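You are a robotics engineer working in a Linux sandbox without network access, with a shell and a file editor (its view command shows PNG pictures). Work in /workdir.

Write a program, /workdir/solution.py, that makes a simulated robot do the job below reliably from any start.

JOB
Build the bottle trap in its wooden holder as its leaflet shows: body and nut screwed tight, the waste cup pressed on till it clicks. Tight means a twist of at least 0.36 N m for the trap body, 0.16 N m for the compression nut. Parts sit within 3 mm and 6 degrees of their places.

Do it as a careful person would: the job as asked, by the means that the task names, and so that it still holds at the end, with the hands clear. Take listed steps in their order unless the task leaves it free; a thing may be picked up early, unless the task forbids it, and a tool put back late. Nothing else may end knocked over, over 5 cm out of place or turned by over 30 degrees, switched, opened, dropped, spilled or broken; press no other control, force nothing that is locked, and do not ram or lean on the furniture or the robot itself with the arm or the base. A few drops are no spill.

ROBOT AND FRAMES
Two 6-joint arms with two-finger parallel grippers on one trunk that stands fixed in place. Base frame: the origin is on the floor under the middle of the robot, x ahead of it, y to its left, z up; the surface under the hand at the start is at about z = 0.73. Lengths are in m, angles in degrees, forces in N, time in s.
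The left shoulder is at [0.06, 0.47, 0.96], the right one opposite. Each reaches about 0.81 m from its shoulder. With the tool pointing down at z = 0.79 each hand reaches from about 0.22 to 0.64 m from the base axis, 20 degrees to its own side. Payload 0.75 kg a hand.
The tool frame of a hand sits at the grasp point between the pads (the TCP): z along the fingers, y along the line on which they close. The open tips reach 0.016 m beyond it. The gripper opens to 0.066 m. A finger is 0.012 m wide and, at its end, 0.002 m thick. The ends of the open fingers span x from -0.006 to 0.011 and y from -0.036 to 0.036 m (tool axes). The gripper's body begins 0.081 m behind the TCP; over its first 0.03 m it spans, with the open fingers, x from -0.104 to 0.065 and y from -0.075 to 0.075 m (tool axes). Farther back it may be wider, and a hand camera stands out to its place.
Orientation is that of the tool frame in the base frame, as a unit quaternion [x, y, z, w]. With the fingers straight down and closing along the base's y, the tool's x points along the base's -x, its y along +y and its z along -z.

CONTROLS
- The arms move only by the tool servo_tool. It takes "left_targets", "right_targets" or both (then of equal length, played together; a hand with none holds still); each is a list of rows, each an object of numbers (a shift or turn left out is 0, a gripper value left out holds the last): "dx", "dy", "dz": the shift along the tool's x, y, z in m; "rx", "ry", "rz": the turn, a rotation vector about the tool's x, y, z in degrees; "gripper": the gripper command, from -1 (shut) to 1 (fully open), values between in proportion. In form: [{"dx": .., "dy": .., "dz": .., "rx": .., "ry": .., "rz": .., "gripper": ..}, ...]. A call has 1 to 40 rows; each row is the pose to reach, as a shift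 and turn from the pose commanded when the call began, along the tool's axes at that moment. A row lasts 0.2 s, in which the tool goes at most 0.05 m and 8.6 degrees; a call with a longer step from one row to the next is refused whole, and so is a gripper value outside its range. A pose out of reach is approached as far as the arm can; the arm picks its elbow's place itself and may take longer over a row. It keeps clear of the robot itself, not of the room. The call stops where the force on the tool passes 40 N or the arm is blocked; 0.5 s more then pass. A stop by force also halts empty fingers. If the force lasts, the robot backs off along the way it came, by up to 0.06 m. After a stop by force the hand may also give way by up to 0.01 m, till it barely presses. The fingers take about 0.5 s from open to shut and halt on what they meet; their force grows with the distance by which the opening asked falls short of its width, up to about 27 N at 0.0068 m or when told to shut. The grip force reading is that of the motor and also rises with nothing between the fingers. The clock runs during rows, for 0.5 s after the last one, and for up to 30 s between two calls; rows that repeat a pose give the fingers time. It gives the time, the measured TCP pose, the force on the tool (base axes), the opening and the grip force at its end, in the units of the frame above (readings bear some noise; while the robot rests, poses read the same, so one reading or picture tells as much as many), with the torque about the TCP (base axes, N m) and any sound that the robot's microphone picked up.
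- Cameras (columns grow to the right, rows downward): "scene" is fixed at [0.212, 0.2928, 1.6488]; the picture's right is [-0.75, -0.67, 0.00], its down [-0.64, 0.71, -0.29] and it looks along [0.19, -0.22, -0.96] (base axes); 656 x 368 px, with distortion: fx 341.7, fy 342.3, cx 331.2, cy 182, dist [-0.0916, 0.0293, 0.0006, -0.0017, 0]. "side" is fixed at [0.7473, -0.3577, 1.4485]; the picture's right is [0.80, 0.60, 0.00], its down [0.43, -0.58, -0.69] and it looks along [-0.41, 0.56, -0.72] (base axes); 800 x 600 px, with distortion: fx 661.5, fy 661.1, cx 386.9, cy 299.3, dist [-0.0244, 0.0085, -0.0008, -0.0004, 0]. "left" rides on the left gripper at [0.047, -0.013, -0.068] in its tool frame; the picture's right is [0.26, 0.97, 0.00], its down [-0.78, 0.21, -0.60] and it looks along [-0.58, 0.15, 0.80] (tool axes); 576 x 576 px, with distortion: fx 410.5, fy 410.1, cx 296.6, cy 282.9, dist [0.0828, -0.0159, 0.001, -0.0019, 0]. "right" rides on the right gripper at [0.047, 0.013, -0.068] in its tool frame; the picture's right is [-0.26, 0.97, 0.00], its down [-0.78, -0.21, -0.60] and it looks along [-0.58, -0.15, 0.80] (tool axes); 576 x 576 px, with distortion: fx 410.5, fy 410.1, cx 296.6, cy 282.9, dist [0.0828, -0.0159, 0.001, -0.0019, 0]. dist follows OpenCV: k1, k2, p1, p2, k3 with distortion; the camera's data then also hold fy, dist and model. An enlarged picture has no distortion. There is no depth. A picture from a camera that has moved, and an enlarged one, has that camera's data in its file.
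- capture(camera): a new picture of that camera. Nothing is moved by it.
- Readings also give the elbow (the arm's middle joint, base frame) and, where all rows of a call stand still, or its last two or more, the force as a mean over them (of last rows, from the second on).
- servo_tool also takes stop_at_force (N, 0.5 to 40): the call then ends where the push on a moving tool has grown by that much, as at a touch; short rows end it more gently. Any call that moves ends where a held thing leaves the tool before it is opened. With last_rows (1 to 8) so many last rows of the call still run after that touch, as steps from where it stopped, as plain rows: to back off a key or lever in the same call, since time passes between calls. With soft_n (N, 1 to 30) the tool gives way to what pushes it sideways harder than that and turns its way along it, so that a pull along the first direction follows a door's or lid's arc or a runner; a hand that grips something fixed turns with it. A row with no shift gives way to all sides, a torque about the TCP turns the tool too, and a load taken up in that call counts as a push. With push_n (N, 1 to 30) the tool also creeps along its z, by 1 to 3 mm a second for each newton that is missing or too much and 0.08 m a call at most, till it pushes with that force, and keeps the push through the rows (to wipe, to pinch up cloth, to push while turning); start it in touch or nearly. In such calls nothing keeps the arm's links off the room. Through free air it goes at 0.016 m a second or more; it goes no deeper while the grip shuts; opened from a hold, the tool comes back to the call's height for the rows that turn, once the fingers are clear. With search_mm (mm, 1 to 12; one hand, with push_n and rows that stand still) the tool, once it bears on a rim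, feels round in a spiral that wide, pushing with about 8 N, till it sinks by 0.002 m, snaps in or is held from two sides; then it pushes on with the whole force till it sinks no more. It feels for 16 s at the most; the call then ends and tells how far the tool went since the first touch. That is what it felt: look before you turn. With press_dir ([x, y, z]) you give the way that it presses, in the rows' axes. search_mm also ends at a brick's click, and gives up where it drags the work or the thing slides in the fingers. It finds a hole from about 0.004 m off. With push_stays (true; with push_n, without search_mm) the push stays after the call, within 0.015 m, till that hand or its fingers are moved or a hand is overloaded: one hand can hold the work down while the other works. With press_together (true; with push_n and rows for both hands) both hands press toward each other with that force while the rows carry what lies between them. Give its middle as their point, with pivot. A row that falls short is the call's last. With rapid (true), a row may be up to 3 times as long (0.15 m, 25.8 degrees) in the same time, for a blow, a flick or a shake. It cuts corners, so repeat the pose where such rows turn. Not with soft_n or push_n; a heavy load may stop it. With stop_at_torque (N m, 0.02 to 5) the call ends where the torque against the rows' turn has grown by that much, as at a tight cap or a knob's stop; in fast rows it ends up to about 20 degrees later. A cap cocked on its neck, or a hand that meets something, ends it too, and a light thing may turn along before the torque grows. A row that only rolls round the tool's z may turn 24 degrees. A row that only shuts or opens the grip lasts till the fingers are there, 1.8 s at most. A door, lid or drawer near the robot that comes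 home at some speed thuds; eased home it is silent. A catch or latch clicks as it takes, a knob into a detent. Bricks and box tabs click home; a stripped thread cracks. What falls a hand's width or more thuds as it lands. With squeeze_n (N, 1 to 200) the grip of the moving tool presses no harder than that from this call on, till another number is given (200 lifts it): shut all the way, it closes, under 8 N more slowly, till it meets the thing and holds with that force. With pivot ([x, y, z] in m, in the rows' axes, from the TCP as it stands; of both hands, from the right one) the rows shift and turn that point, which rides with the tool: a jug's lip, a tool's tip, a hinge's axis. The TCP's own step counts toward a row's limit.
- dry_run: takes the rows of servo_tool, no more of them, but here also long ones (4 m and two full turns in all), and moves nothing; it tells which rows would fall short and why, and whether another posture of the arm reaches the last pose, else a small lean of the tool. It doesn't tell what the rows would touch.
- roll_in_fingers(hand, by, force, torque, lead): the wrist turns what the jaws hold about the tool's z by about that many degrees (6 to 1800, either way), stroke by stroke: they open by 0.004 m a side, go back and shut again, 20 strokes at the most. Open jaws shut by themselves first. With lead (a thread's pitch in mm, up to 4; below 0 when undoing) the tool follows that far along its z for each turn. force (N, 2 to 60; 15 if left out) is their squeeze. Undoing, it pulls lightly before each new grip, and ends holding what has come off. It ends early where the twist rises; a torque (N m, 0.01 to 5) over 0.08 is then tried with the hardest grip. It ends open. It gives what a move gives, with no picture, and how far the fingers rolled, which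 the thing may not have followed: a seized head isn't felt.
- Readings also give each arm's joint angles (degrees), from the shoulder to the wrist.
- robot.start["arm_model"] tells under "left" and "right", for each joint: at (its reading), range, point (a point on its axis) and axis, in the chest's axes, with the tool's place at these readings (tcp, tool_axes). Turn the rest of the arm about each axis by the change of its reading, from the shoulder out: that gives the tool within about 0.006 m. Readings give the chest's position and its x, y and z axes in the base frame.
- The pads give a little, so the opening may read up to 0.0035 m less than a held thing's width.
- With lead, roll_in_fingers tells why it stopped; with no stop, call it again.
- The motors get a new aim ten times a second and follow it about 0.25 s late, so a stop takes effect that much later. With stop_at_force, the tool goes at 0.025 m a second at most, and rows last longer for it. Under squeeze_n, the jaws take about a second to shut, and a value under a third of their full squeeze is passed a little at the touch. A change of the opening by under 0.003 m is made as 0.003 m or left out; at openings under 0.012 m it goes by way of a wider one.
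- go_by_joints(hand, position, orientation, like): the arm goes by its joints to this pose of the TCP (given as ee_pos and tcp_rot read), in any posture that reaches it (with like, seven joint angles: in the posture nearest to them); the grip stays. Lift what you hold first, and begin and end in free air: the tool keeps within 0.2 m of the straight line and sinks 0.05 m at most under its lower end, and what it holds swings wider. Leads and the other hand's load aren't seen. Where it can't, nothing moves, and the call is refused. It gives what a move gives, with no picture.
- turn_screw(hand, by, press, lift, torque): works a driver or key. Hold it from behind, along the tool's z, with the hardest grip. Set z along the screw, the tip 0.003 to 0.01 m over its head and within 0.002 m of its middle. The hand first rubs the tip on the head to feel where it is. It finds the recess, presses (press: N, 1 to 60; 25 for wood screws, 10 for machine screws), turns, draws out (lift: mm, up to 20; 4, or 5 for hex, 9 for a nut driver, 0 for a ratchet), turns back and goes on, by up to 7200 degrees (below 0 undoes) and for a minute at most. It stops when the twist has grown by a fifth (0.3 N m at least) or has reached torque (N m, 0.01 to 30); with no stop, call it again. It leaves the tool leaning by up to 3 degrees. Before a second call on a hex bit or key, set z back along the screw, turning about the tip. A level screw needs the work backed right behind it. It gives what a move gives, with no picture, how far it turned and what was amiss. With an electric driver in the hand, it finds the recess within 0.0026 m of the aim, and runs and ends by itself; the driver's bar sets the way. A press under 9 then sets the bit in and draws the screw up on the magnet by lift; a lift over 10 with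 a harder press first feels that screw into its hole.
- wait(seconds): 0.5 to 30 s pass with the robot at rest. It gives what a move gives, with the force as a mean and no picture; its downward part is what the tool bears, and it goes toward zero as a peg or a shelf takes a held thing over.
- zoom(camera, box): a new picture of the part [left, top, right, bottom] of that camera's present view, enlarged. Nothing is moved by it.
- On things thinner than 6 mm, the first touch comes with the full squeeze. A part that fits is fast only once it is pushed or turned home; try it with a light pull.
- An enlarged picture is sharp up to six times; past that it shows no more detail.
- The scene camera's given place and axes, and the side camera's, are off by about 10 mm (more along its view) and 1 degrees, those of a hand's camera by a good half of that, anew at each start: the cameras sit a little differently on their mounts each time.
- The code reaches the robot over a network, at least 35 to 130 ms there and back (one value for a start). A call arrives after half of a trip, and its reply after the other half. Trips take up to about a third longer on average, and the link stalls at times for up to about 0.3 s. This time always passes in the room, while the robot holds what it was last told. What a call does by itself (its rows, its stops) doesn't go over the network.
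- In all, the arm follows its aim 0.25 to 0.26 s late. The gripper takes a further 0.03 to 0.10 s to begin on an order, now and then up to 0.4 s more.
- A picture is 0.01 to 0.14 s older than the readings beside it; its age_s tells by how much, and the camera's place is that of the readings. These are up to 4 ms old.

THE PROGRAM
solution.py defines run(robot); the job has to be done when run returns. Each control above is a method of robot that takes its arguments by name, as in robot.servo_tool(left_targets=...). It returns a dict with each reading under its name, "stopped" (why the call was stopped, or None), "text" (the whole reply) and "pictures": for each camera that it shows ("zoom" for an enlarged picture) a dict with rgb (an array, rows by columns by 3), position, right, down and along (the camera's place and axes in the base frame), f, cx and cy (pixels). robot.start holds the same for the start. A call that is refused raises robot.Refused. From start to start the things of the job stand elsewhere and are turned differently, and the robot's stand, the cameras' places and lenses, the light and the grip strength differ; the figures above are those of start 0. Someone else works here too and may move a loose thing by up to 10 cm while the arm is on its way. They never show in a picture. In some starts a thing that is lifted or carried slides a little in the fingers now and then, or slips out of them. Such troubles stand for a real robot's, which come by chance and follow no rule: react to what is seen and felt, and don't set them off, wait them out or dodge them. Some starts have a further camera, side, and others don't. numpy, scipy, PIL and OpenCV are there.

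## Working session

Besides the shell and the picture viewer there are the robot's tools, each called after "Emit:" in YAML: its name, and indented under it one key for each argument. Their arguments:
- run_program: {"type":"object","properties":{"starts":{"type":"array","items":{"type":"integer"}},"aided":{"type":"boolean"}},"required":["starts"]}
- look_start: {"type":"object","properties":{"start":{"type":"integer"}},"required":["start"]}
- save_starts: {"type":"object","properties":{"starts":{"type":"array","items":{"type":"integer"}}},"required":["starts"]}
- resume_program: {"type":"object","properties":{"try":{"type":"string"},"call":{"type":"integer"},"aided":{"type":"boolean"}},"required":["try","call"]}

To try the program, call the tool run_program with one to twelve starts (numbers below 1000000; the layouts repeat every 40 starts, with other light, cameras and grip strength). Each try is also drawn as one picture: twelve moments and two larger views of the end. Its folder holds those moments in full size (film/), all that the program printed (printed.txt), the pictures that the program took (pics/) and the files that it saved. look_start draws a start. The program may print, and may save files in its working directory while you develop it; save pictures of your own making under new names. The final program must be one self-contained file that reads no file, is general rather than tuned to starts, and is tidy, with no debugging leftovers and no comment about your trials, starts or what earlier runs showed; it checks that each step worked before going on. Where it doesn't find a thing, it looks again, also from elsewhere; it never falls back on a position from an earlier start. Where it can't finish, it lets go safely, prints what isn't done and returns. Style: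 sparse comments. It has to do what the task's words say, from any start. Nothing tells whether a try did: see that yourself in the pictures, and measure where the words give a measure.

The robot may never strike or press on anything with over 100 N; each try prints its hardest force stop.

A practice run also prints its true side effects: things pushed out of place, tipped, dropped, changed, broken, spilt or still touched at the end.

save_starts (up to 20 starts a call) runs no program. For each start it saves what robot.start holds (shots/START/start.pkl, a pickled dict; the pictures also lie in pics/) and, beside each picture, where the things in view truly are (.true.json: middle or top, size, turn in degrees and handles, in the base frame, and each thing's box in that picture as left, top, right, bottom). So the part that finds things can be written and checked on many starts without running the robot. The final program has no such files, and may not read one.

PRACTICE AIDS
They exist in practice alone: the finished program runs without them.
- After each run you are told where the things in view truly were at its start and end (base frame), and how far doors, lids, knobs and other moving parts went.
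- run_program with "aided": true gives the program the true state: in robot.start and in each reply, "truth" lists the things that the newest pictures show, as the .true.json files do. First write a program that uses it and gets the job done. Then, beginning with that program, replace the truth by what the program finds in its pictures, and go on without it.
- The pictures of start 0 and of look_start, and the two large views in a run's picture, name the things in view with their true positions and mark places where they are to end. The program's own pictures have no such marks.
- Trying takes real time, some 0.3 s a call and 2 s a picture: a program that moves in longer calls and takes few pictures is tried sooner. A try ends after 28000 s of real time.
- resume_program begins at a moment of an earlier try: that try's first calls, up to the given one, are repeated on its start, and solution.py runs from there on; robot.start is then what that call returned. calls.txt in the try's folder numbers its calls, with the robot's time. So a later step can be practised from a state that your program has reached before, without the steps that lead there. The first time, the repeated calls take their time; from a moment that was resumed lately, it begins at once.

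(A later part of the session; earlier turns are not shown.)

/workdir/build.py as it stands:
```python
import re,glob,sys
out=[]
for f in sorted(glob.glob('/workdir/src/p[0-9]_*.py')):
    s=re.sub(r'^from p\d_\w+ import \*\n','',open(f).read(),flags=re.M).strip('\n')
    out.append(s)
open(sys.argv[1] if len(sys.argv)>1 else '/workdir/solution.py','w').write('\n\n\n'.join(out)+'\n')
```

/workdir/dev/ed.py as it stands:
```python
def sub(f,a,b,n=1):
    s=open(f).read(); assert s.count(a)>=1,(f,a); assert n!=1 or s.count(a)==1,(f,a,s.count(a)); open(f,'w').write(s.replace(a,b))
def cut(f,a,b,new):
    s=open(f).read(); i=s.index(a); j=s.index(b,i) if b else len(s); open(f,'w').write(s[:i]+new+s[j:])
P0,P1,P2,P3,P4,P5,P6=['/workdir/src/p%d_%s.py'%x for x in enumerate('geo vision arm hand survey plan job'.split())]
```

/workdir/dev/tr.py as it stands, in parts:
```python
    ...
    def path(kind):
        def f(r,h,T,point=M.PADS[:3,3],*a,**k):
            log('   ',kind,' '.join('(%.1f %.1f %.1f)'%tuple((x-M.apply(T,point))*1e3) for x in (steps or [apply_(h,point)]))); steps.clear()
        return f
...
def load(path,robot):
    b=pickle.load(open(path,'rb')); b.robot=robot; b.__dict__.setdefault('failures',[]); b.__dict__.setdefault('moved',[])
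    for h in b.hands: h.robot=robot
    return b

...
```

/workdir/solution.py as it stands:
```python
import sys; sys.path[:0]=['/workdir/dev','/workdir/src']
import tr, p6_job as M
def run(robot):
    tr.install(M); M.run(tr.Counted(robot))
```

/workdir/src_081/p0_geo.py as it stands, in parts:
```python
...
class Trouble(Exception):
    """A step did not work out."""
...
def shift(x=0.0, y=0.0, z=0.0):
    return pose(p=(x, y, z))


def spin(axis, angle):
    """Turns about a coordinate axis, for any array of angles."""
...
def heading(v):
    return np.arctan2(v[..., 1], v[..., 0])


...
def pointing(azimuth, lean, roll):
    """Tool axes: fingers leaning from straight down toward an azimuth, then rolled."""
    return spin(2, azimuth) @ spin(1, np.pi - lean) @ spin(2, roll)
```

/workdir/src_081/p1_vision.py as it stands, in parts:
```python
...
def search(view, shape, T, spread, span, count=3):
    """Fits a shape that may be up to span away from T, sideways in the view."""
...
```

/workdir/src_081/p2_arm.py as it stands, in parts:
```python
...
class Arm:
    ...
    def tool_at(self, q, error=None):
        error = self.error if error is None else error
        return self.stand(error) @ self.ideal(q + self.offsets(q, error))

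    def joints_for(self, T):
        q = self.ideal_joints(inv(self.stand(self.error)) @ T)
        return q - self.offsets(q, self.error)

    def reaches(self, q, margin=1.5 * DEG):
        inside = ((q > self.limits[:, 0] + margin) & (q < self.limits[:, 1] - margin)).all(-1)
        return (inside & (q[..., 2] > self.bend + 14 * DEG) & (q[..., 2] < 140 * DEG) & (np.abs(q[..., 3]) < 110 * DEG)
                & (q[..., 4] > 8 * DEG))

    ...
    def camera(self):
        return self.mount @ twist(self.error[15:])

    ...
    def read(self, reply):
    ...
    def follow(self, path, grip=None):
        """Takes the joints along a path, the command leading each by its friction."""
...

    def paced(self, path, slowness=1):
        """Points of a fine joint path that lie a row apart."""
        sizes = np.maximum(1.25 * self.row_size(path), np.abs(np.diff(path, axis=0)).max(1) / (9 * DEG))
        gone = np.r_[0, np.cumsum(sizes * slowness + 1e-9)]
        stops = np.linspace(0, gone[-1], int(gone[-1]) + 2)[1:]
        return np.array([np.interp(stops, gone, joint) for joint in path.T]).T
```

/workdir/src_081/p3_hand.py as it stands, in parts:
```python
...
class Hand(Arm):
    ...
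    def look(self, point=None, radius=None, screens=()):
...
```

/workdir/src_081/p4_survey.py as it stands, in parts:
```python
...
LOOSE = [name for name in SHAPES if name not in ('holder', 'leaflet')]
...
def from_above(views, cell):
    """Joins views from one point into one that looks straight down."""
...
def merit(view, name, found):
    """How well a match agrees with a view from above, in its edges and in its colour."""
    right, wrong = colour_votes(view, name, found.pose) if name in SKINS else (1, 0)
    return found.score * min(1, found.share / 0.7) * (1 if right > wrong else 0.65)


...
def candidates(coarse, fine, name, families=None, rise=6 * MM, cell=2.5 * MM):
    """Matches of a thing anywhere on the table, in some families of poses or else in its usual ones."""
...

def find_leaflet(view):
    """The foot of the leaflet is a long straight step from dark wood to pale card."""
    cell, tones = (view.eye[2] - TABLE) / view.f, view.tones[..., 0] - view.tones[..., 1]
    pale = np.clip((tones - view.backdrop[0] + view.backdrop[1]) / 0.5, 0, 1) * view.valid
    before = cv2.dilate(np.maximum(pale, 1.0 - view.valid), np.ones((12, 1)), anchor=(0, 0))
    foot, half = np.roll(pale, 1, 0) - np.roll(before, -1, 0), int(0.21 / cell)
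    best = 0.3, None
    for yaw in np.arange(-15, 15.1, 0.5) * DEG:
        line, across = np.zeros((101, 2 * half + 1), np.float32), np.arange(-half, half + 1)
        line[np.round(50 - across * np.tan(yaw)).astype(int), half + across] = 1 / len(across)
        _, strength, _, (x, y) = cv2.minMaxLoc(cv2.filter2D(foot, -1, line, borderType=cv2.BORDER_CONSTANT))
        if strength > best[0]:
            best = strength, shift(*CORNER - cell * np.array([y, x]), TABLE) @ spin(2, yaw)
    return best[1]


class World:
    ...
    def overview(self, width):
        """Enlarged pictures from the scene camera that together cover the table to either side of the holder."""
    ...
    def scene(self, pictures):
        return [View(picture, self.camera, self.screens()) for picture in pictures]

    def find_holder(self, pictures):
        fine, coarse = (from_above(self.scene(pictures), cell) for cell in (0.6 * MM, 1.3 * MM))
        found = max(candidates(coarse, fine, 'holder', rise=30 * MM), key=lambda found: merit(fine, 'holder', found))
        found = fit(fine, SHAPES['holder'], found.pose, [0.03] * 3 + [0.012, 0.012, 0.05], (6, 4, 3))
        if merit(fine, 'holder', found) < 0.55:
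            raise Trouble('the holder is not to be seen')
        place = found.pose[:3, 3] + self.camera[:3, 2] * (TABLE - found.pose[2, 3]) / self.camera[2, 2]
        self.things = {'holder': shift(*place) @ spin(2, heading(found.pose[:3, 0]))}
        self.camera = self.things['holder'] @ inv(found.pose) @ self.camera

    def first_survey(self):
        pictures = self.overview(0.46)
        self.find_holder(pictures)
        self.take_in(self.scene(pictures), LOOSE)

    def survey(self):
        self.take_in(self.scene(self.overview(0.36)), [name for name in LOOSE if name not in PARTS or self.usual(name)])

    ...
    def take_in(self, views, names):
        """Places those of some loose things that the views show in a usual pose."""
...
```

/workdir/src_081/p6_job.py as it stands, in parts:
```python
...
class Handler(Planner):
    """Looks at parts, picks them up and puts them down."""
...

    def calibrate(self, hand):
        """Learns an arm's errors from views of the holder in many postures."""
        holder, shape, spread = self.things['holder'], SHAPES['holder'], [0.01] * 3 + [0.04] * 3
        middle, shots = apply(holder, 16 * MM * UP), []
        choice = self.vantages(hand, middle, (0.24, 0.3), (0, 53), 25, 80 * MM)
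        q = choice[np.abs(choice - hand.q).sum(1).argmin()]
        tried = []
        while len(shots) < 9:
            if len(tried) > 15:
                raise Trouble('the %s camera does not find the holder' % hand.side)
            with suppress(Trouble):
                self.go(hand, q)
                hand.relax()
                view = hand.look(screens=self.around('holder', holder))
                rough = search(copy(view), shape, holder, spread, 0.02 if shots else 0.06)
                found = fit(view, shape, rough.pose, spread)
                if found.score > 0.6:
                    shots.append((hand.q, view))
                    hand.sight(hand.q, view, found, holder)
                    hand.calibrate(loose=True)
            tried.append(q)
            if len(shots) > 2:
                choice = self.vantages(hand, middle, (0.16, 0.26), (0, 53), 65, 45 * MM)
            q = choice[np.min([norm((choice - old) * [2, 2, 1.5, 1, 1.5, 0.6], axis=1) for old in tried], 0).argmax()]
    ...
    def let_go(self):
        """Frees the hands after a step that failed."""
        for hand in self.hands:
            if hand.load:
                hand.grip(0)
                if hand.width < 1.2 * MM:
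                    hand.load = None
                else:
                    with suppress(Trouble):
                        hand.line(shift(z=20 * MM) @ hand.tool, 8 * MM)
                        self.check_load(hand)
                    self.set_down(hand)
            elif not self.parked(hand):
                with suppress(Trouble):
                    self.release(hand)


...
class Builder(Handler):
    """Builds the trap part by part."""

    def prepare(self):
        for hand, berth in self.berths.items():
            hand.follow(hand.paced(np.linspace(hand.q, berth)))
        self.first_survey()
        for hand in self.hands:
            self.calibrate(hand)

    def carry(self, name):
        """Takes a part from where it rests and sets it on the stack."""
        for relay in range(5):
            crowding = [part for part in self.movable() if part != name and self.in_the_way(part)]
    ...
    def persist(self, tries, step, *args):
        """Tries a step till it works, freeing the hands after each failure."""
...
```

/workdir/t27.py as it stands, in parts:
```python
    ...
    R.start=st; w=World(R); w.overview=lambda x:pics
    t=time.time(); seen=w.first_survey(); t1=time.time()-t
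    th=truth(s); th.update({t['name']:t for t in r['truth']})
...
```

```bash
cd /workdir; cat > e.py <<'E'
import sys,re; sys.path[:0]=['dev']
from ed import *
sub(P6,"""                rough = search(copy(view), shape, holder, spread, 0.02 if shots else 0.06)
""","""                rough = search(copy(view), shape, holder, spread, 0.02 if shots else 0.06)  # frees its edge maps
""")
E
python e.py; python build.py; sed -n 1,25p solution.py; awk 'length>120' solution.py | wc -l; wc solution.py; grep -n "open(\|import \|pickle\|sleep" solution.py; python - <<'E'
import re
s=open('/workdir/solution.py').read()
print(len(re.findall(r'\n\n\n\n',s)), [l for l in s.split('\n') if l!=l.rstrip()])
for d in re.findall(r'"""(.*?)"""',s,re.S): print('-',' '.join(d.split()))
E
```

```text
from collections import namedtuple
from contextlib import contextmanager, suppress
from copy import copy
from functools import cached_property
from itertools import islice, product

import cv2
import numpy as np
from numpy.linalg import inv, norm
from scipy.optimize import least_squares
from scipy.spatial import ConvexHull
from scipy.spatial.transform import Rotation

MM = 1e-3
DEG = np.pi / 180
UP = np.array([0.0, 0.0, 1.0])
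TABLE = 0.73


class Trouble(Exception):
    """A step did not work out."""


# ---------------------------------------------------------------- geometry

0
 1839 12053 93139 solution.py
1:from collections import namedtuple
2:from contextlib import contextmanager, suppress
3:from copy import copy
4:from functools import cached_property
5:from itertools import islice, product
7:import cv2
8:import numpy as np
9:from numpy.linalg import inv, norm
10:from scipy.optimize import least_squares
11:from scipy.spatial import ConvexHull
12:from scipy.spatial.transform import Rotation
0 []
- A step did not work out.
- Turns about a coordinate axis, for any array of angles.
- Tool axes: fingers leaning from straight down toward an azimuth, then rolled.
- A turned solid: its (r, z) outline and the rings of it that show as edges.
- The convex solid round some points (or none), with straight edges.
- A solid in another place.
- shown: edges at the (t)op, at the (b)ottom and (v)ertical ones.
- The fingers with some margin, for what they hide.
- An undistorted picture, its camera's pose, and the things (shape, pose) that may hide others in it.
- The same view with a focal length of f pixels at the most.
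- Lightness, redness and greenness, on a log scale.
- For each of twelve directions, a blurred map of the edges that run that way.
- Points and tangents of the edges of a thing that this view shows, and their share of those facing it.
- Looks across each edge point: the pixel shift per metre, the offsets of edges found, and their strengths.
- Moves a shape onto the edges in a view. spread: how unsure its pose is, as a twist in its own axes.
- How well a shape's outline matches the picture at each shift of up to span, and the outline's middle.
- Fits a shape that may be up to span away from T, sideways in the view.
- One arm: kinematics with a learnt error model, and motion that allows for joint friction.
- Elbow, wrist and tool frames of the ideal arm.
- How far out the elbow, the wrist and the tool are from the shoulder.
- Fits the error model to all sightings; loose: the camera's place on the hand is not yet known.
- How far the command has to lead each joint to move it backward (row 0) or forward (row 1).
- Sets the command afresh, in the middle of the friction band: it drifts, and a stop leaves it unknown.
- How many rows each step of a joint path is worth.
- Plays joint commands as rows of servo_tool.
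- Takes the joints along a path, the command leading each by its friction.
- Points of a fine joint path that lie a row apart.
- A pose after clockwise turns down the thread about an upright axis.
- The zoom box that shows a ball round a point.
- An arm with its gripper and camera.
- Places the camera on the hand by where it sees the open fingers.
- Notes where the camera was, from its view of a fixed thing whose place is known.
- Centres the command in the friction band, so that the arm doesn't creep.
- Goes to a pose nearby, and trims the command by what is still missing there.
- Centres a point of the tool over its place in a pose; its height is corrected only beyond some slack.
- Lets the tool down to a pose in small steps; where it is held up, it feels about. Returns what is left.
- Presses the fingertips down with a force, keeping them in line with a pose.
- The clockwise torque of the last joint.
- Turns a gripped screw part till it resists, in small steps past a free angle. Returns angle and torque.
- The pose of a thing that touches the table with its axis leaning, its middle over the origin.
- For each lean of its axis, the poses in which a part that has fallen may lie.
- Joins views from one point into one that looks straight down.
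- For each place of a thing on the table, the share of its level edges that a view from above shows.
- How unsure the pose of a resting thing is, in its own axes.
- At how many of the points where a thing's colour should show it does, and at how many it doesn't.
- How well a match agrees with a view from above, in its edges and in its colour.
- Turns a pose about its axis till the bowl's hexagon or the body's outlet matches, if the view shows that well.
- The best match of a part in a close view, up to a span and a turn (degrees) from some guesses, and its worth.
- Matches of a thing anywhere on the table, in some families of poses or else in its usual ones.
- The foot of the leaflet is a long straight step from dark wood to pale card.
- Where the things are. Its frame is the scene camera's, set right by the holder; the arms are fitted to it.
- Whether a part is on the holder or on what has been built there.
- Whether a thing is known to rest on the table in one of its usual ways.
- Enlarged pictures from the scene camera that together cover the table to either side of the holder.
- Places those of some loose things that the views show in a usual pose.
- Places, the likeliest first, where the views show what may be a part that lies anyhow.
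- Moves a pose along the sight line until the thing rests on the table or on what lies under it.
- A way to hold a part (mm): pads at a height on its axis, or aside on its wall, and fingers pitched from the axis. flat: the wall is pinched by its faces, with the fingers pitched from the radius.
- Tool poses drawn back along the fingers, or straight up where the camera is on the lower side.
- Balls (x, y, z, radius) that stand for a gripper in the tool frame.
- Finds poses and ways in which an arm keeps clear of the things.
- For each posture, how far the arm and its load (name, pose in the tool) stay from each thing.
- How awkward each tool pose is, also when drawn back or lifted; inf if it is impossible.
- The upright pose of a part at a height (mm) on the thing that it goes onto.
- For each hand and grasp, how awkward it is to bring a part to its seat.
- The cheapest (cost, hand, hold, grasp) for a part at T, given each hand's costs of going on from there.
- The best grasp on a part where it is; one that hangs on the stack is taken by its highest side.
- The best grasp for moving a part: from above, and with the fingers toward the part's foot if that can be.
- Builds the stack in thought until it is a part's turn, with the outlet toward a point.
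- Whether a part lies so near the holder that the growing stack would hit it or wall it in.
- Places on the table with room for a part, the roomiest first.
- The best place on the table for a held part, and one from which it can be fitted if there is such.
- The best (hand, grasp, angle) for turning a part of the stack clockwise by up to span steps of 10 degrees.
- Joint poses that lead to a goal over the things, slowly where there is little room.
- Postures from which a hand's camera sees a point; slants and lean (degrees) bound sight line and fingers.
- Sets a part upright about its top if it leans too little for that to be measured well.
- Guesses for a part that hangs aslant on a rim, given its level pose there.
- Guesses for a part in any attitude at a point, or off it to the side toward which it leans.
- Looks at parts, picks them up and puts them down.
- Learns an arm's errors from views of the holder in many postures.
- Fits a part in a new picture of a hand's camera, from the first of some guesses that matches well.
- Measures how a part sits in the fingers.
- Finds a resting part from close by; a loose one that is gone is forgotten.
- Brings a camera to one place after another from which it sees a point, and yields its hand. across: a direction that it should see from aside and a little from the front.
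- Measures a part from aside, from other sides if need be; one that isn't there is forgotten.
- Measures where a part is on the stack.
- Whether a lost part turns out to be near one of many guesses.
- Looks closely at the places where some views may show a lost part, till it is found.
- Looks for a lost part: on the table, on the stack, and then with the hands' cameras all over.
- Brings the places of the loose things up to date.
- Closes the fingers on a part where it rests.
- The loose parts that haven't yet been moved aside twice.
- Sets a part down in a better place, or else one that stands close to it.
- Frees the hands after a step that failed.
- Builds the trap part by part.
- Takes a part from where it rests and sets it on the stack.
- Centres a seal just over its neck, by pictures that show both, so that it can drop on.
- A part's height on the thing under it and its distance from the axis (mm), and its tilt (degrees).
- Whether a part has entered its seat.
- Turns a part clockwise, stroke by stroke, till it resists with a torque. Returns the torque reached.
- Runs a part down its thread, then draws it up in small steps, the body by its wide barrel.
- Sets the fingertips just over a part of the stack. askew: a cost for each way to turn them.
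- Pushes a seal down its neck with a fingertip on either side, one of them where it is highest.
- Presses on the hub of the cup, harder and harder, till it clicks.
- Tries a step till it works, freeing the hands after each failure.
```

```bash
cd /workdir; cat > e.py <<'E'
import sys,re; sys.path[:0]=['dev']
from ed import *
cut(P4,"    def find_holder(self","    def survey(self):",'''    def anchor(self, T):
        """Stands the holder on the table, and corrects the scene camera by the pose T in which that shows it."""
        place = T[:3, 3] + self.camera[:3, 2] * (TABLE - T[2, 3]) / self.camera[2, 2]
        self.things = {'holder': shift(*place) @ spin(2, heading(T[:3, 0]))}
        self.camera = self.things['holder'] @ inv(T) @ self.camera

''')
sub(P4,"def find_leaflet(view):",'''def find_holder(views, least, tilt=0.012, near=None):
    """The holder's pose in some views from one point, if it matches well enough; near: about where it is."""
    def worth(found):
        return merit(fine, 'holder', found) * (near is None or norm((found.pose - near)[:2, 3]) < 80 * MM)

    fine, coarse = from_above(views, 0.6 * MM), from_above(views, 1.3 * MM)
    found = max(candidates(coarse, fine, 'holder', rise=30 * MM), key=worth)
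    found = fit(fine, SHAPES['holder'], found.pose, [0.03] * 3 + [tilt, tilt, 0.05], (6, 4, 3))
    return found.pose if worth(found) > least else None


def find_leaflet(view):''')
sub(P2,"    def paced(self",'''    def swing(self, goal):
        self.follow(self.paced(np.linspace(self.q, goal)))

    def paced(self''')
sub(P6,'''    def calibrate(self, hand):''','''    def scout(self):
        """Looks for the holder with the hands' cameras, from high over the table."""
        for aside, hand in product((0.08, -0.08), self.hands):
            hand.swing(hand.joints_for(shift(0.4, aside * hand.sign, 1.02) @ pointing(0, -15 * DEG, 0)))
            view = hand.look()
            hand.swing(self.berths[hand])
            if (T := find_holder([view], 0.45, 0.06)) is not None:
                return T
        raise Trouble('the holder is nowhere to be seen')

    def calibrate(self, hand):''')
cut(P6,"    def prepare(self):","        for hand in self.hands:\n            self.calibrate","""    def prepare(self):
        for hand, berth in self.berths.items():
            hand.swing(berth)
        pictures = self.overview(0.46)
        T = find_holder(self.scene(pictures), 0.55)
        if T is None and (T := find_holder(self.scene(pictures), 0.25, near=self.scout())) is None:
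            raise Trouble('the scene camera does not show the holder')
        self.anchor(T)
        self.take_in(self.scene(pictures), LOOSE)
""")
sub('t27.py',"seen=w.first_survey()","w.anchor(find_holder(w.scene(pics),0.55)); w.take_in(w.scene(pics),LOOSE)")
E
python e.py; cat > t55.py <<'E'
import sys,pickle,time; sys.path[:0]=['/workdir/dev','/workdir/src']
from p6_job import *
np.set_printoptions(precision=1,suppress=True,linewidth=170)
class R:
    Refused=KeyError
    @staticmethod
    def go_by_joints(**k): raise KeyError
for s in range(10):
    out,r,st=pickle.load(open(f'runs/033_start{s}/tiles.pkl','rb')); pics=[z for b,z in out]
    R.start=st; w=Handler(R); views=w.scene(pics)
    fine,coarse=from_above(views,.6*MM),from_above(views,1.3*MM)
    T=find_holder(views,0.55)
    c=[(merit(fine,'holder',f),norm((f.pose-T)[:2,3])<0.012) for f in candidates(coarse,fine,'holder',rise=30*MM)]
    o=[]
    for h in w.hands:
        for a in (0.08,-0.08):
            q=h.joints_for(shift(0.4,a*h.sign,1.02)@pointing(0,-15*DEG,0)); o.append(bool(h.reaches(q)))
            if s==0: print(q/DEG, h.tool_at(np.linspace(w.berths[h],q,8))[:,:3,3]*1e3, (h.tool_at(q)@h.camera)[:3,2:].T)
    print(s,'%.2f/%.2f'%(max(a for a,b in c if b),max([a for a,b in c if not b]+[0])),T[:3,3]*1e3,o)
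E
python t55.py
```

```text
[ 44.9  54.2  11.2  12.8 124.6  51.3] [[ 200.   660.  1050. ]
 [ 287.3  649.5 1076.6]
 [ 374.1  605.7 1092.1]
 [ 447.   529.1 1096.6]
 [ 493.   425.8 1090.5]
 [ 502.5  306.7 1074.7]
 [ 470.6  186.6 1050.4]
 [ 398.6   81.3 1019.1]] [[ 0.4  0.2 -0.9]
 [ 0.4  0.1  1.1]]
[ 54.6  58.2  11.2  13.9 118.6  60.4] [[ 200.   660.  1050. ]
 [ 295.2  646.1 1073.6]
 [ 388.6  592.7 1084.9]
 [ 463.2  500.9 1084.1]
 [ 503.   379.5 1071.8]
 [ 496.5  243.7 1049.2]
 [ 439.7  113.1 1017.8]
 [ 337.4    8.   979.6]] [[ 0.4  0.2 -0.9]
 [ 0.3 -0.   1.1]]
[-44.9  54.2  11.2 -12.8 124.7 -51.2] [[ 200.  -660.  1050. ]
 [ 287.4 -649.4 1076.6]
 [ 374.2 -605.7 1092.1]
 [ 447.1 -529.1 1096.5]
 [ 493.1 -425.7 1090.5]
 [ 502.6 -306.6 1074.7]
 [ 470.7 -186.5 1050.5]
 [ 398.8  -81.2 1019.2]] [[ 0.4 -0.2 -0.9]
 [ 0.4 -0.1  1.1]]
[-54.5  58.2  11.2 -13.9 118.7 -60.4] [[ 200.  -660.  1050. ]
 [ 295.2 -646.  1073.6]
 [ 388.7 -592.7 1084.9]
 [ 463.3 -500.9 1084. ]
 [ 503.1 -379.3 1071.8]
 [ 496.6 -243.5 1049.2]
 [ 439.9 -112.9 1017.8]
 [ 337.5   -7.7  979.7]] [[ 0.4 -0.2 -0.9]
 [ 0.3  0.   1.1]]
0 0.93/0.29 [432.8  85.3 723.3] [False, False, False, False]
1 0.91/0.29 [507.1 -73.5 734.4] [False, False, False, False]
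2 0.92/0.38 [ 436.2 -132.1  728.6] [False, False, False, False]
3 0.89/0.32 [510.2 -55.5 759.7] [False, False, False, False]
4 0.89/0.30 [ 444.8 -127.2  737.6] [False, False, False, False]
5 0.91/0.32 [450.3  39.4 731.5] [False, False, False, False]
6 0.90/0.40 [423.8 -91.3 715.6] [False, False, False, False]
7 0.91/0.40 [ 424.  -113.2  748.1] [False, False, False, False]
8 0.89/0.29 [442.2  71.1 743.7] [False, False, False, False]
9 0.91/0.34 [442.7 118.1 723.3] [False, False, False, False]
```

```bash
cd /workdir; cat > t56.py <<'E'
import sys,pickle,time; sys.path[:0]=['/workdir/dev','/workdir/src']
from p6_job import *
np.set_printoptions(precision=2,suppress=True,linewidth=170)
class R:
    Refused=KeyError
    @staticmethod
    def go_by_joints(**k): raise KeyError
out,r,st=pickle.load(open(f'runs/033_start0/tiles.pkl','rb'))
R.start=st; w=Handler(R); h=w.hands[0]; print(h.limits.T/DEG)
for az,lean,roll in ((-90,25,180),(-110,25,180),(-130,25,180),(-120,20,150),(-130,15,90)):
  for y in (0.08,-0.08):
    q=h.joints_for(shift(0.43,y,1.0)@pointing(az*DEG,lean*DEG,roll*DEG)); C=h.tool_at(q)@h.camera
    print(az,lean,roll,y,q/DEG,h.reaches(q),'minz %.3f maxx %.3f'%(h.tool_at(np.linspace(w.berths[h],q,18))[:,2,3].min(),h.tool_at(np.linspace(w.berths[h],q,18))[:,0,3].max()),C[:3,3],C[:3,3]+C[:3,2]*(0.73-C[2,3])/C[2,2])
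E
python t56.py
```

```text
[[-175. -104.    2. -175. -105. -175.]
 [ 175.   70.  178.  175.  126.  175.]]
-90 25 180 0.08 [ 39.57  25.08  69.8   20.31  69.8  125.08] True minz 1.000 maxx 0.492 [0.44 0.07 1.08] [0.39 0.13 0.73]
-90 25 180 -0.08 [ 51.54  58.4   11.22  15.24  90.31 144.33] False minz 0.990 maxx 0.571 [ 0.43 -0.07  1.07] [ 0.37 -0.01  0.73]
-110 25 180 0.08 [ 37.93  31.05  59.97  23.98  81.59 105.93] True minz 1.000 maxx 0.494 [0.44 0.06 1.08] [0.41 0.14 0.73]
-110 25 180 -0.08 [ 49.73  59.07  11.22  21.66  96.21 124.68] False minz 0.983 maxx 0.559 [ 0.41 -0.06  1.07] [0.38 0.02 0.73]
-130 25 180 0.08 [37.5  39.25 45.72 25.1  95.61 89.87] True minz 1.000 maxx 0.501 [0.43 0.06 1.08] [0.43 0.15 0.73]
-130 25 180 -0.08 [ 48.85  59.86  11.22  25.42 103.43 106.05] False minz 0.975 maxx 0.543 [ 0.38 -0.05  1.06] [0.38 0.04 0.73]
-120 20 150 0.08 [ 39.32  35.58  50.92  19.72  90.11 129.95] True minz 1.000 maxx 0.498 [0.46 0.05 1.08] [0.34 0.18 0.73]
-120 20 150 -0.08 [ 50.54  59.08  11.22  19.09 101.75 145.78] False minz 0.977 maxx 0.547 [ 0.41 -0.05  1.05] [0.3  0.06 0.73]
-130 15 90 0.08 [  41.01   39.55   42.89   15.11   97.04 -177.06] False minz 1.000 maxx 0.503 [0.49 0.07 1.06] [0.18 0.12 0.73]
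-130 15 90 -0.08 [  51.7    59.08   11.22   15.29  106.03 -163.58] False minz 0.971 maxx 0.538 [ 0.44 -0.02  1.03] [0.16 0.02 0.73]
```

```bash
cd /workdir; cat > e.py <<'E'
import sys,re; sys.path[:0]=['dev']
from ed import *
sub(P6,"""        for aside, hand in product((0.08, -0.08), self.hands):
            hand.swing(hand.joints_for(shift(0.4, aside * hand.sign, 1.02) @ pointing(0, -15 * DEG, 0)))
""","""        for hand in self.hands:
            axes = pointing(-90 * DEG * hand.sign, 25 * DEG, np.pi)
            hand.swing(hand.joints_for(shift(0.44, 0.06 * hand.sign, 1.0) @ axes))
""")
E
python e.py; cat > dev/scout.py <<'E'
import sys; sys.path[:0]=['/workdir/dev','/workdir/src']
import p6_job as M, numpy as np
def run(robot):
    f=M.find_holder
    def g(views,least,*a,**k):
        T=f(views,least,*a,**k); print('find',least,None if T is None else (T[:3,3]*1e3).round(0)); return None if least==0.55 else T
    M.find_holder=g
    M.Builder.calibrate=lambda s,h:None
    job=M.Builder(robot); print(job.persist(1,job.prepare),len(job.things))
E
cp dev/scout.py solution.py
```

```text
(no output)
```

Emit:
run_program:
  starts: [40,42,43,52]
  aided: true

```text
start 40: the program ran to its end; ended at 26 s after 20 calls; force stops 0; side effects: none; picture: runs/083_start40/film.png
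truly, at the start (base frame, m): trap bowl middle [0.604, 0.145, 0.76], turned -52.0 degrees; bowl seal middle [0.323, 0.187, 0.746], turned -105.0 degrees; inlet tube middle [0.454, -0.108, 0.782], turned 43.0 degrees; tube seal middle [0.302, 0.109, 0.747], turned -105.0 degrees; basket strainer middle [0.411, 0.327, 0.744], turned 158.0 degrees; trap body middle [0.558, 0.31, 0.756], turned 165.0 degrees; compression nut middle [0.421, 0.006, 0.742], turned 73.0 degrees; waste cup middle [0.334, -0.065, 0.749], turned 102.0 degrees; bristle head middle [0.49, 0.41, 0.749], turned -90.0 degrees; drip dish middle [0.395, 0.41, 0.738], turned -90.0 degrees; seal rest middle [0.314, 0.153, 0.737], turned -15.0 degrees; soap tank middle [0.31, 0.41, 0.753], turned -90.0 degrees; tank cap middle [0.565, 0.41, 0.739], turned -90.0 degrees; tube stand middle [0.525, -0.035, 0.747], turned -90.0 degrees; trap leaflet middle [0.778, 0.115, 0.863], turned -90.0 degrees
truly, at the end (base frame, m): trap bowl middle [0.604, 0.145, 0.76], turned -52.0 degrees; bowl seal middle [0.323, 0.187, 0.746], turned -105.0 degrees; inlet tube middle [0.454, -0.108, 0.782], turned 43.0 degrees; tube seal middle [0.302, 0.109, 0.747], turned -105.0 degrees; basket strainer middle [0.411, 0.327, 0.744], turned 158.0 degrees; trap body middle [0.558, 0.31, 0.756], turned 165.0 degrees; compression nut middle [0.421, 0.006, 0.742], turned 73.0 degrees; waste cup middle [0.334, -0.065, 0.749], turned 102.0 degrees; plate divider middle [0.375, -0.48, 0.778], turned -90.0 degrees; green tea towel middle [0.401, 0.759, 0.754], its own corners [[0.395, 0.777, 0.733], [0.489, 0.649, 0.745], [0.32, 0.684, 0.733], [0.361, 0.892, 0.733]], 23% lying open; plate divider middle [0.415, -0.48, 0.778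], turned -90.0 degrees; soap tank middle [0.31, 0.41, 0.753], turned -90.0 degrees; plate divider middle [0.455, -0.48, 0.778], turned -90.0 degrees; plate divider middle [0.495, -0.48, 0.778], turned -90.0 degrees; divider block middle [0.455, -0.48, 0.741], turned -90.0 degrees; drip dish middle [0.395, 0.41, 0.738], turned -90.0 degrees
find 0.55 [439.  83. 707.]
find 0.45 [428.  80. 729.]
find 0.25 [439.  83. 707.]
True 16

start 42: the program ran to its end; ended at 37 s after 19 calls; force stops 0; side effects: none; picture: runs/083_start42/film.png
truly, at the start (base frame, m): trap bowl middle [0.469, 0.103, 0.76], turned -84.0 degrees; bowl seal middle [0.312, -0.067, 0.746], turned -117.0 degrees; inlet tube middle [0.26, -0.242, 0.782], turned -134.0 degrees; tube seal middle [0.276, -0.138, 0.747], turned -117.0 degrees; basket strainer middle [0.376, 0.104, 0.744], turned -47.0 degrees; trap body middle [0.602, 0.009, 0.756], turned -52.0 degrees; compression nut middle [0.619, -0.271, 0.742], turned 116.0 degrees; waste cup middle [0.511, -0.13, 0.749], turned -3.0 degrees; soap tank middle [0.31, 0.21, 0.753], turned -90.0 degrees; drip dish middle [0.395, 0.21, 0.738], turned -90.0 degrees; seal rest middle [0.296, -0.098, 0.737], turned -27.0 degrees; bristle head middle [0.49, 0.21, 0.749], turned -90.0 degrees; tube stand middle [0.525, -0.235, 0.747], turned -90.0 degrees; tank cap middle [0.565, 0.21, 0.739], turned -90.0 degrees
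truly, at the end (base frame, m): trap bowl middle [0.469, 0.103, 0.76], turned -84.0 degrees; bowl seal middle [0.312, -0.067, 0.746], turned -117.0 degrees; inlet tube middle [0.26, -0.242, 0.782], turned -134.0 degrees; tube seal middle [0.276, -0.138, 0.747], turned -117.0 degrees; basket strainer middle [0.376, 0.104, 0.744], turned -47.0 degrees; trap body middle [0.602, 0.009, 0.756], turned -52.0 degrees; compression nut middle [0.619, -0.271, 0.742], turned 116.0 degrees; waste cup middle [0.511, -0.13, 0.749], turned -3.0 degrees; plate divider middle [0.375, -0.68, 0.778], turned -90.0 degrees; plate divider middle [0.415, -0.68, 0.778], turned -90.0 degrees; green tea towel middle [0.401, 0.559, 0.754], its own corners [[0.395, 0.577, 0.733], [0.489, 0.449, 0.745], [0.32, 0.484, 0.733], [0.361, 0.692, 0.733]], 23% lying open; plate divider middle [0.455, -0.68, 0.778], turned -90.0 degrees; plate divider middle [0.495, -0.68, 0.778], turned -90.0 degrees; divider block middle [0.455, -0.68, 0.741], turned -90.0 degrees; plate divider middle [0.535, -0.68, 0.778], turned -90.0 degrees
find 0.55 [ 428. -100.  730.]
find 0.45 None
find 0.45 [ 440. -107.  728.]
find 0.25 [ 428. -100.  730.]
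True 16

start 43: the program ran to its end; ended at 25 s after 19 calls; force stops 0; side effects: none; picture: runs/083_start43/film.png
truly, at the start (base frame, m): trap bowl middle [0.582, 0.186, 0.76], turned 3.0 degrees; bowl seal middle [0.312, -0.036, 0.746], turned -84.0 degrees; inlet tube middle [0.368, -0.077, 0.753], turned 93.0 degrees; tube seal middle [0.321, -0.116, 0.747], turned -84.0 degrees; basket strainer middle [0.397, 0.053, 0.744], turned -53.0 degrees; trap body middle [0.656, -0.016, 0.756], turned 50.0 degrees; compression nut middle [0.672, -0.255, 0.742], turned -95.0 degrees; waste cup middle [0.669, -0.127, 0.749], turned -128.0 degrees; soap tank middle [0.36, 0.26, 0.753], turned -90.0 degrees; seal rest middle [0.316, -0.071, 0.737], turned 6.0 degrees; drip dish middle [0.445, 0.26, 0.738], turned -90.0 degrees; bristle head middle [0.54, 0.26, 0.749], turned -90.0 degrees; tube stand middle [0.575, -0.185, 0.747], turned -90.0 degrees; tank cap middle [0.615, 0.26, 0.739], turned -90.0 degrees
truly, at the end (base frame, m): trap bowl middle [0.582, 0.186, 0.76], turned 3.0 degrees; bowl seal middle [0.312, -0.036, 0.746], turned -84.0 degrees; inlet tube middle [0.368, -0.077, 0.753], turned 93.0 degrees; tube seal middle [0.321, -0.116, 0.747], turned -84.0 degrees; basket strainer middle [0.397, 0.053, 0.744], turned -53.0 degrees; trap body middle [0.656, -0.016, 0.756], turned 50.0 degrees; compression nut middle [0.672, -0.255, 0.742], turned -95.0 degrees; waste cup middle [0.669, -0.127, 0.749], turned -128.0 degrees; plate divider middle [0.425, -0.63, 0.778], turned -90.0 degrees; plate divider middle [0.465, -0.63, 0.778], turned -90.0 degrees; green tea towel middle [0.451, 0.609, 0.754], its own corners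 [[0.445, 0.627, 0.733], [0.539, 0.499, 0.745], [0.37, 0.534, 0.733], [0.411, 0.742, 0.733]], 23% lying open; plate divider middle [0.505, -0.63, 0.778], turned -90.0 degrees; divider block middle [0.505, -0.63, 0.741], turned -90.0 degrees; plate divider middle [0.545, -0.63, 0.778], turned -90.0 degrees
find 0.55 [485. -60. 748.]
find 0.45 [484. -56. 736.]
find 0.25 [485. -60. 748.]
True 15

start 52: the program ran to its end; ended at 25 s after 16 calls; force stops 0; side effects: none; picture: runs/083_start52/film.png
truly, at the start (base frame, m): trap bowl middle [0.578, 0.059, 0.76], turned 135.0 degrees; bowl seal middle [0.258, 0.005, 0.746], turned -85.0 degrees; inlet tube middle [0.387, 0.014, 0.79], turned 54.0 degrees; tube seal middle [0.265, -0.075, 0.747], turned -85.0 degrees; basket strainer middle [0.311, 0.22, 0.744], turned 167.0 degrees; trap body middle [0.593, 0.216, 0.756], turned -99.0 degrees; compression nut middle [0.607, -0.126, 0.742], turned 150.0 degrees; waste cup middle [0.454, 0.191, 0.749], turned -55.0 degrees; seal rest middle [0.261, -0.03, 0.737], turned 5.0 degrees; tube stand middle [0.525, -0.085, 0.747], turned -90.0 degrees; soap tank middle [0.31, 0.36, 0.753], turned -90.0 degrees; drip dish middle [0.395, 0.36, 0.738], turned -90.0 degrees; bristle head middle [0.49, 0.36, 0.749], turned -90.0 degrees; tank cap middle [0.565, 0.36, 0.739], turned -90.0 degrees
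truly, at the end (base frame, m): trap bowl middle [0.578, 0.059, 0.76], turned 135.0 degrees; bowl seal middle [0.258, 0.005, 0.746], turned -85.0 degrees; inlet tube middle [0.387, 0.014, 0.79], turned 54.0 degrees; tube seal middle [0.265, -0.075, 0.747], turned -85.0 degrees; basket strainer middle [0.311, 0.22, 0.744], turned 167.0 degrees; trap body middle [0.593, 0.216, 0.756], turned -99.0 degrees; compression nut middle [0.607, -0.126, 0.742], turned 150.0 degrees; waste cup middle [0.454, 0.191, 0.749], turned -55.0 degrees; plate divider middle [0.375, -0.53, 0.778], turned -90.0 degrees; green tea towel middle [0.401, 0.709, 0.754], its own corners [[0.395, 0.727, 0.733], [0.489, 0.599, 0.745], [0.32, 0.634, 0.733], [0.361, 0.842, 0.733]], 23% lying open; plate divider middle [0.415, -0.53, 0.778], turned -90.0 degrees; plate divider middle [0.455, -0.53, 0.778], turned -90.0 degrees; plate divider middle [0.495, -0.53, 0.778], turned -90.0 degrees; divider block middle [0.455, -0.53, 0.741], turned -90.0 degrees; soap tank middle [0.31, 0.36, 0.753], turned -90.0 degrees; plate divider middle [0.535, -0.53, 0.778], turned -90.0 degrees
find 0.55 [441.  15. 727.]
find 0.45 [441.  46. 725.]
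find 0.25 [441.  15. 727.]
True 16
```

```bash
cd /workdir; python build.py; awk 'length>120' solution.py | wc -l; python -c "
import solution"; cp solution.py /tmp/built_084.py; cp -r src src_084; md5sum solution.py
```

```text
0
13f083704b6da33b8edfdd780de1a20a  solution.py
```

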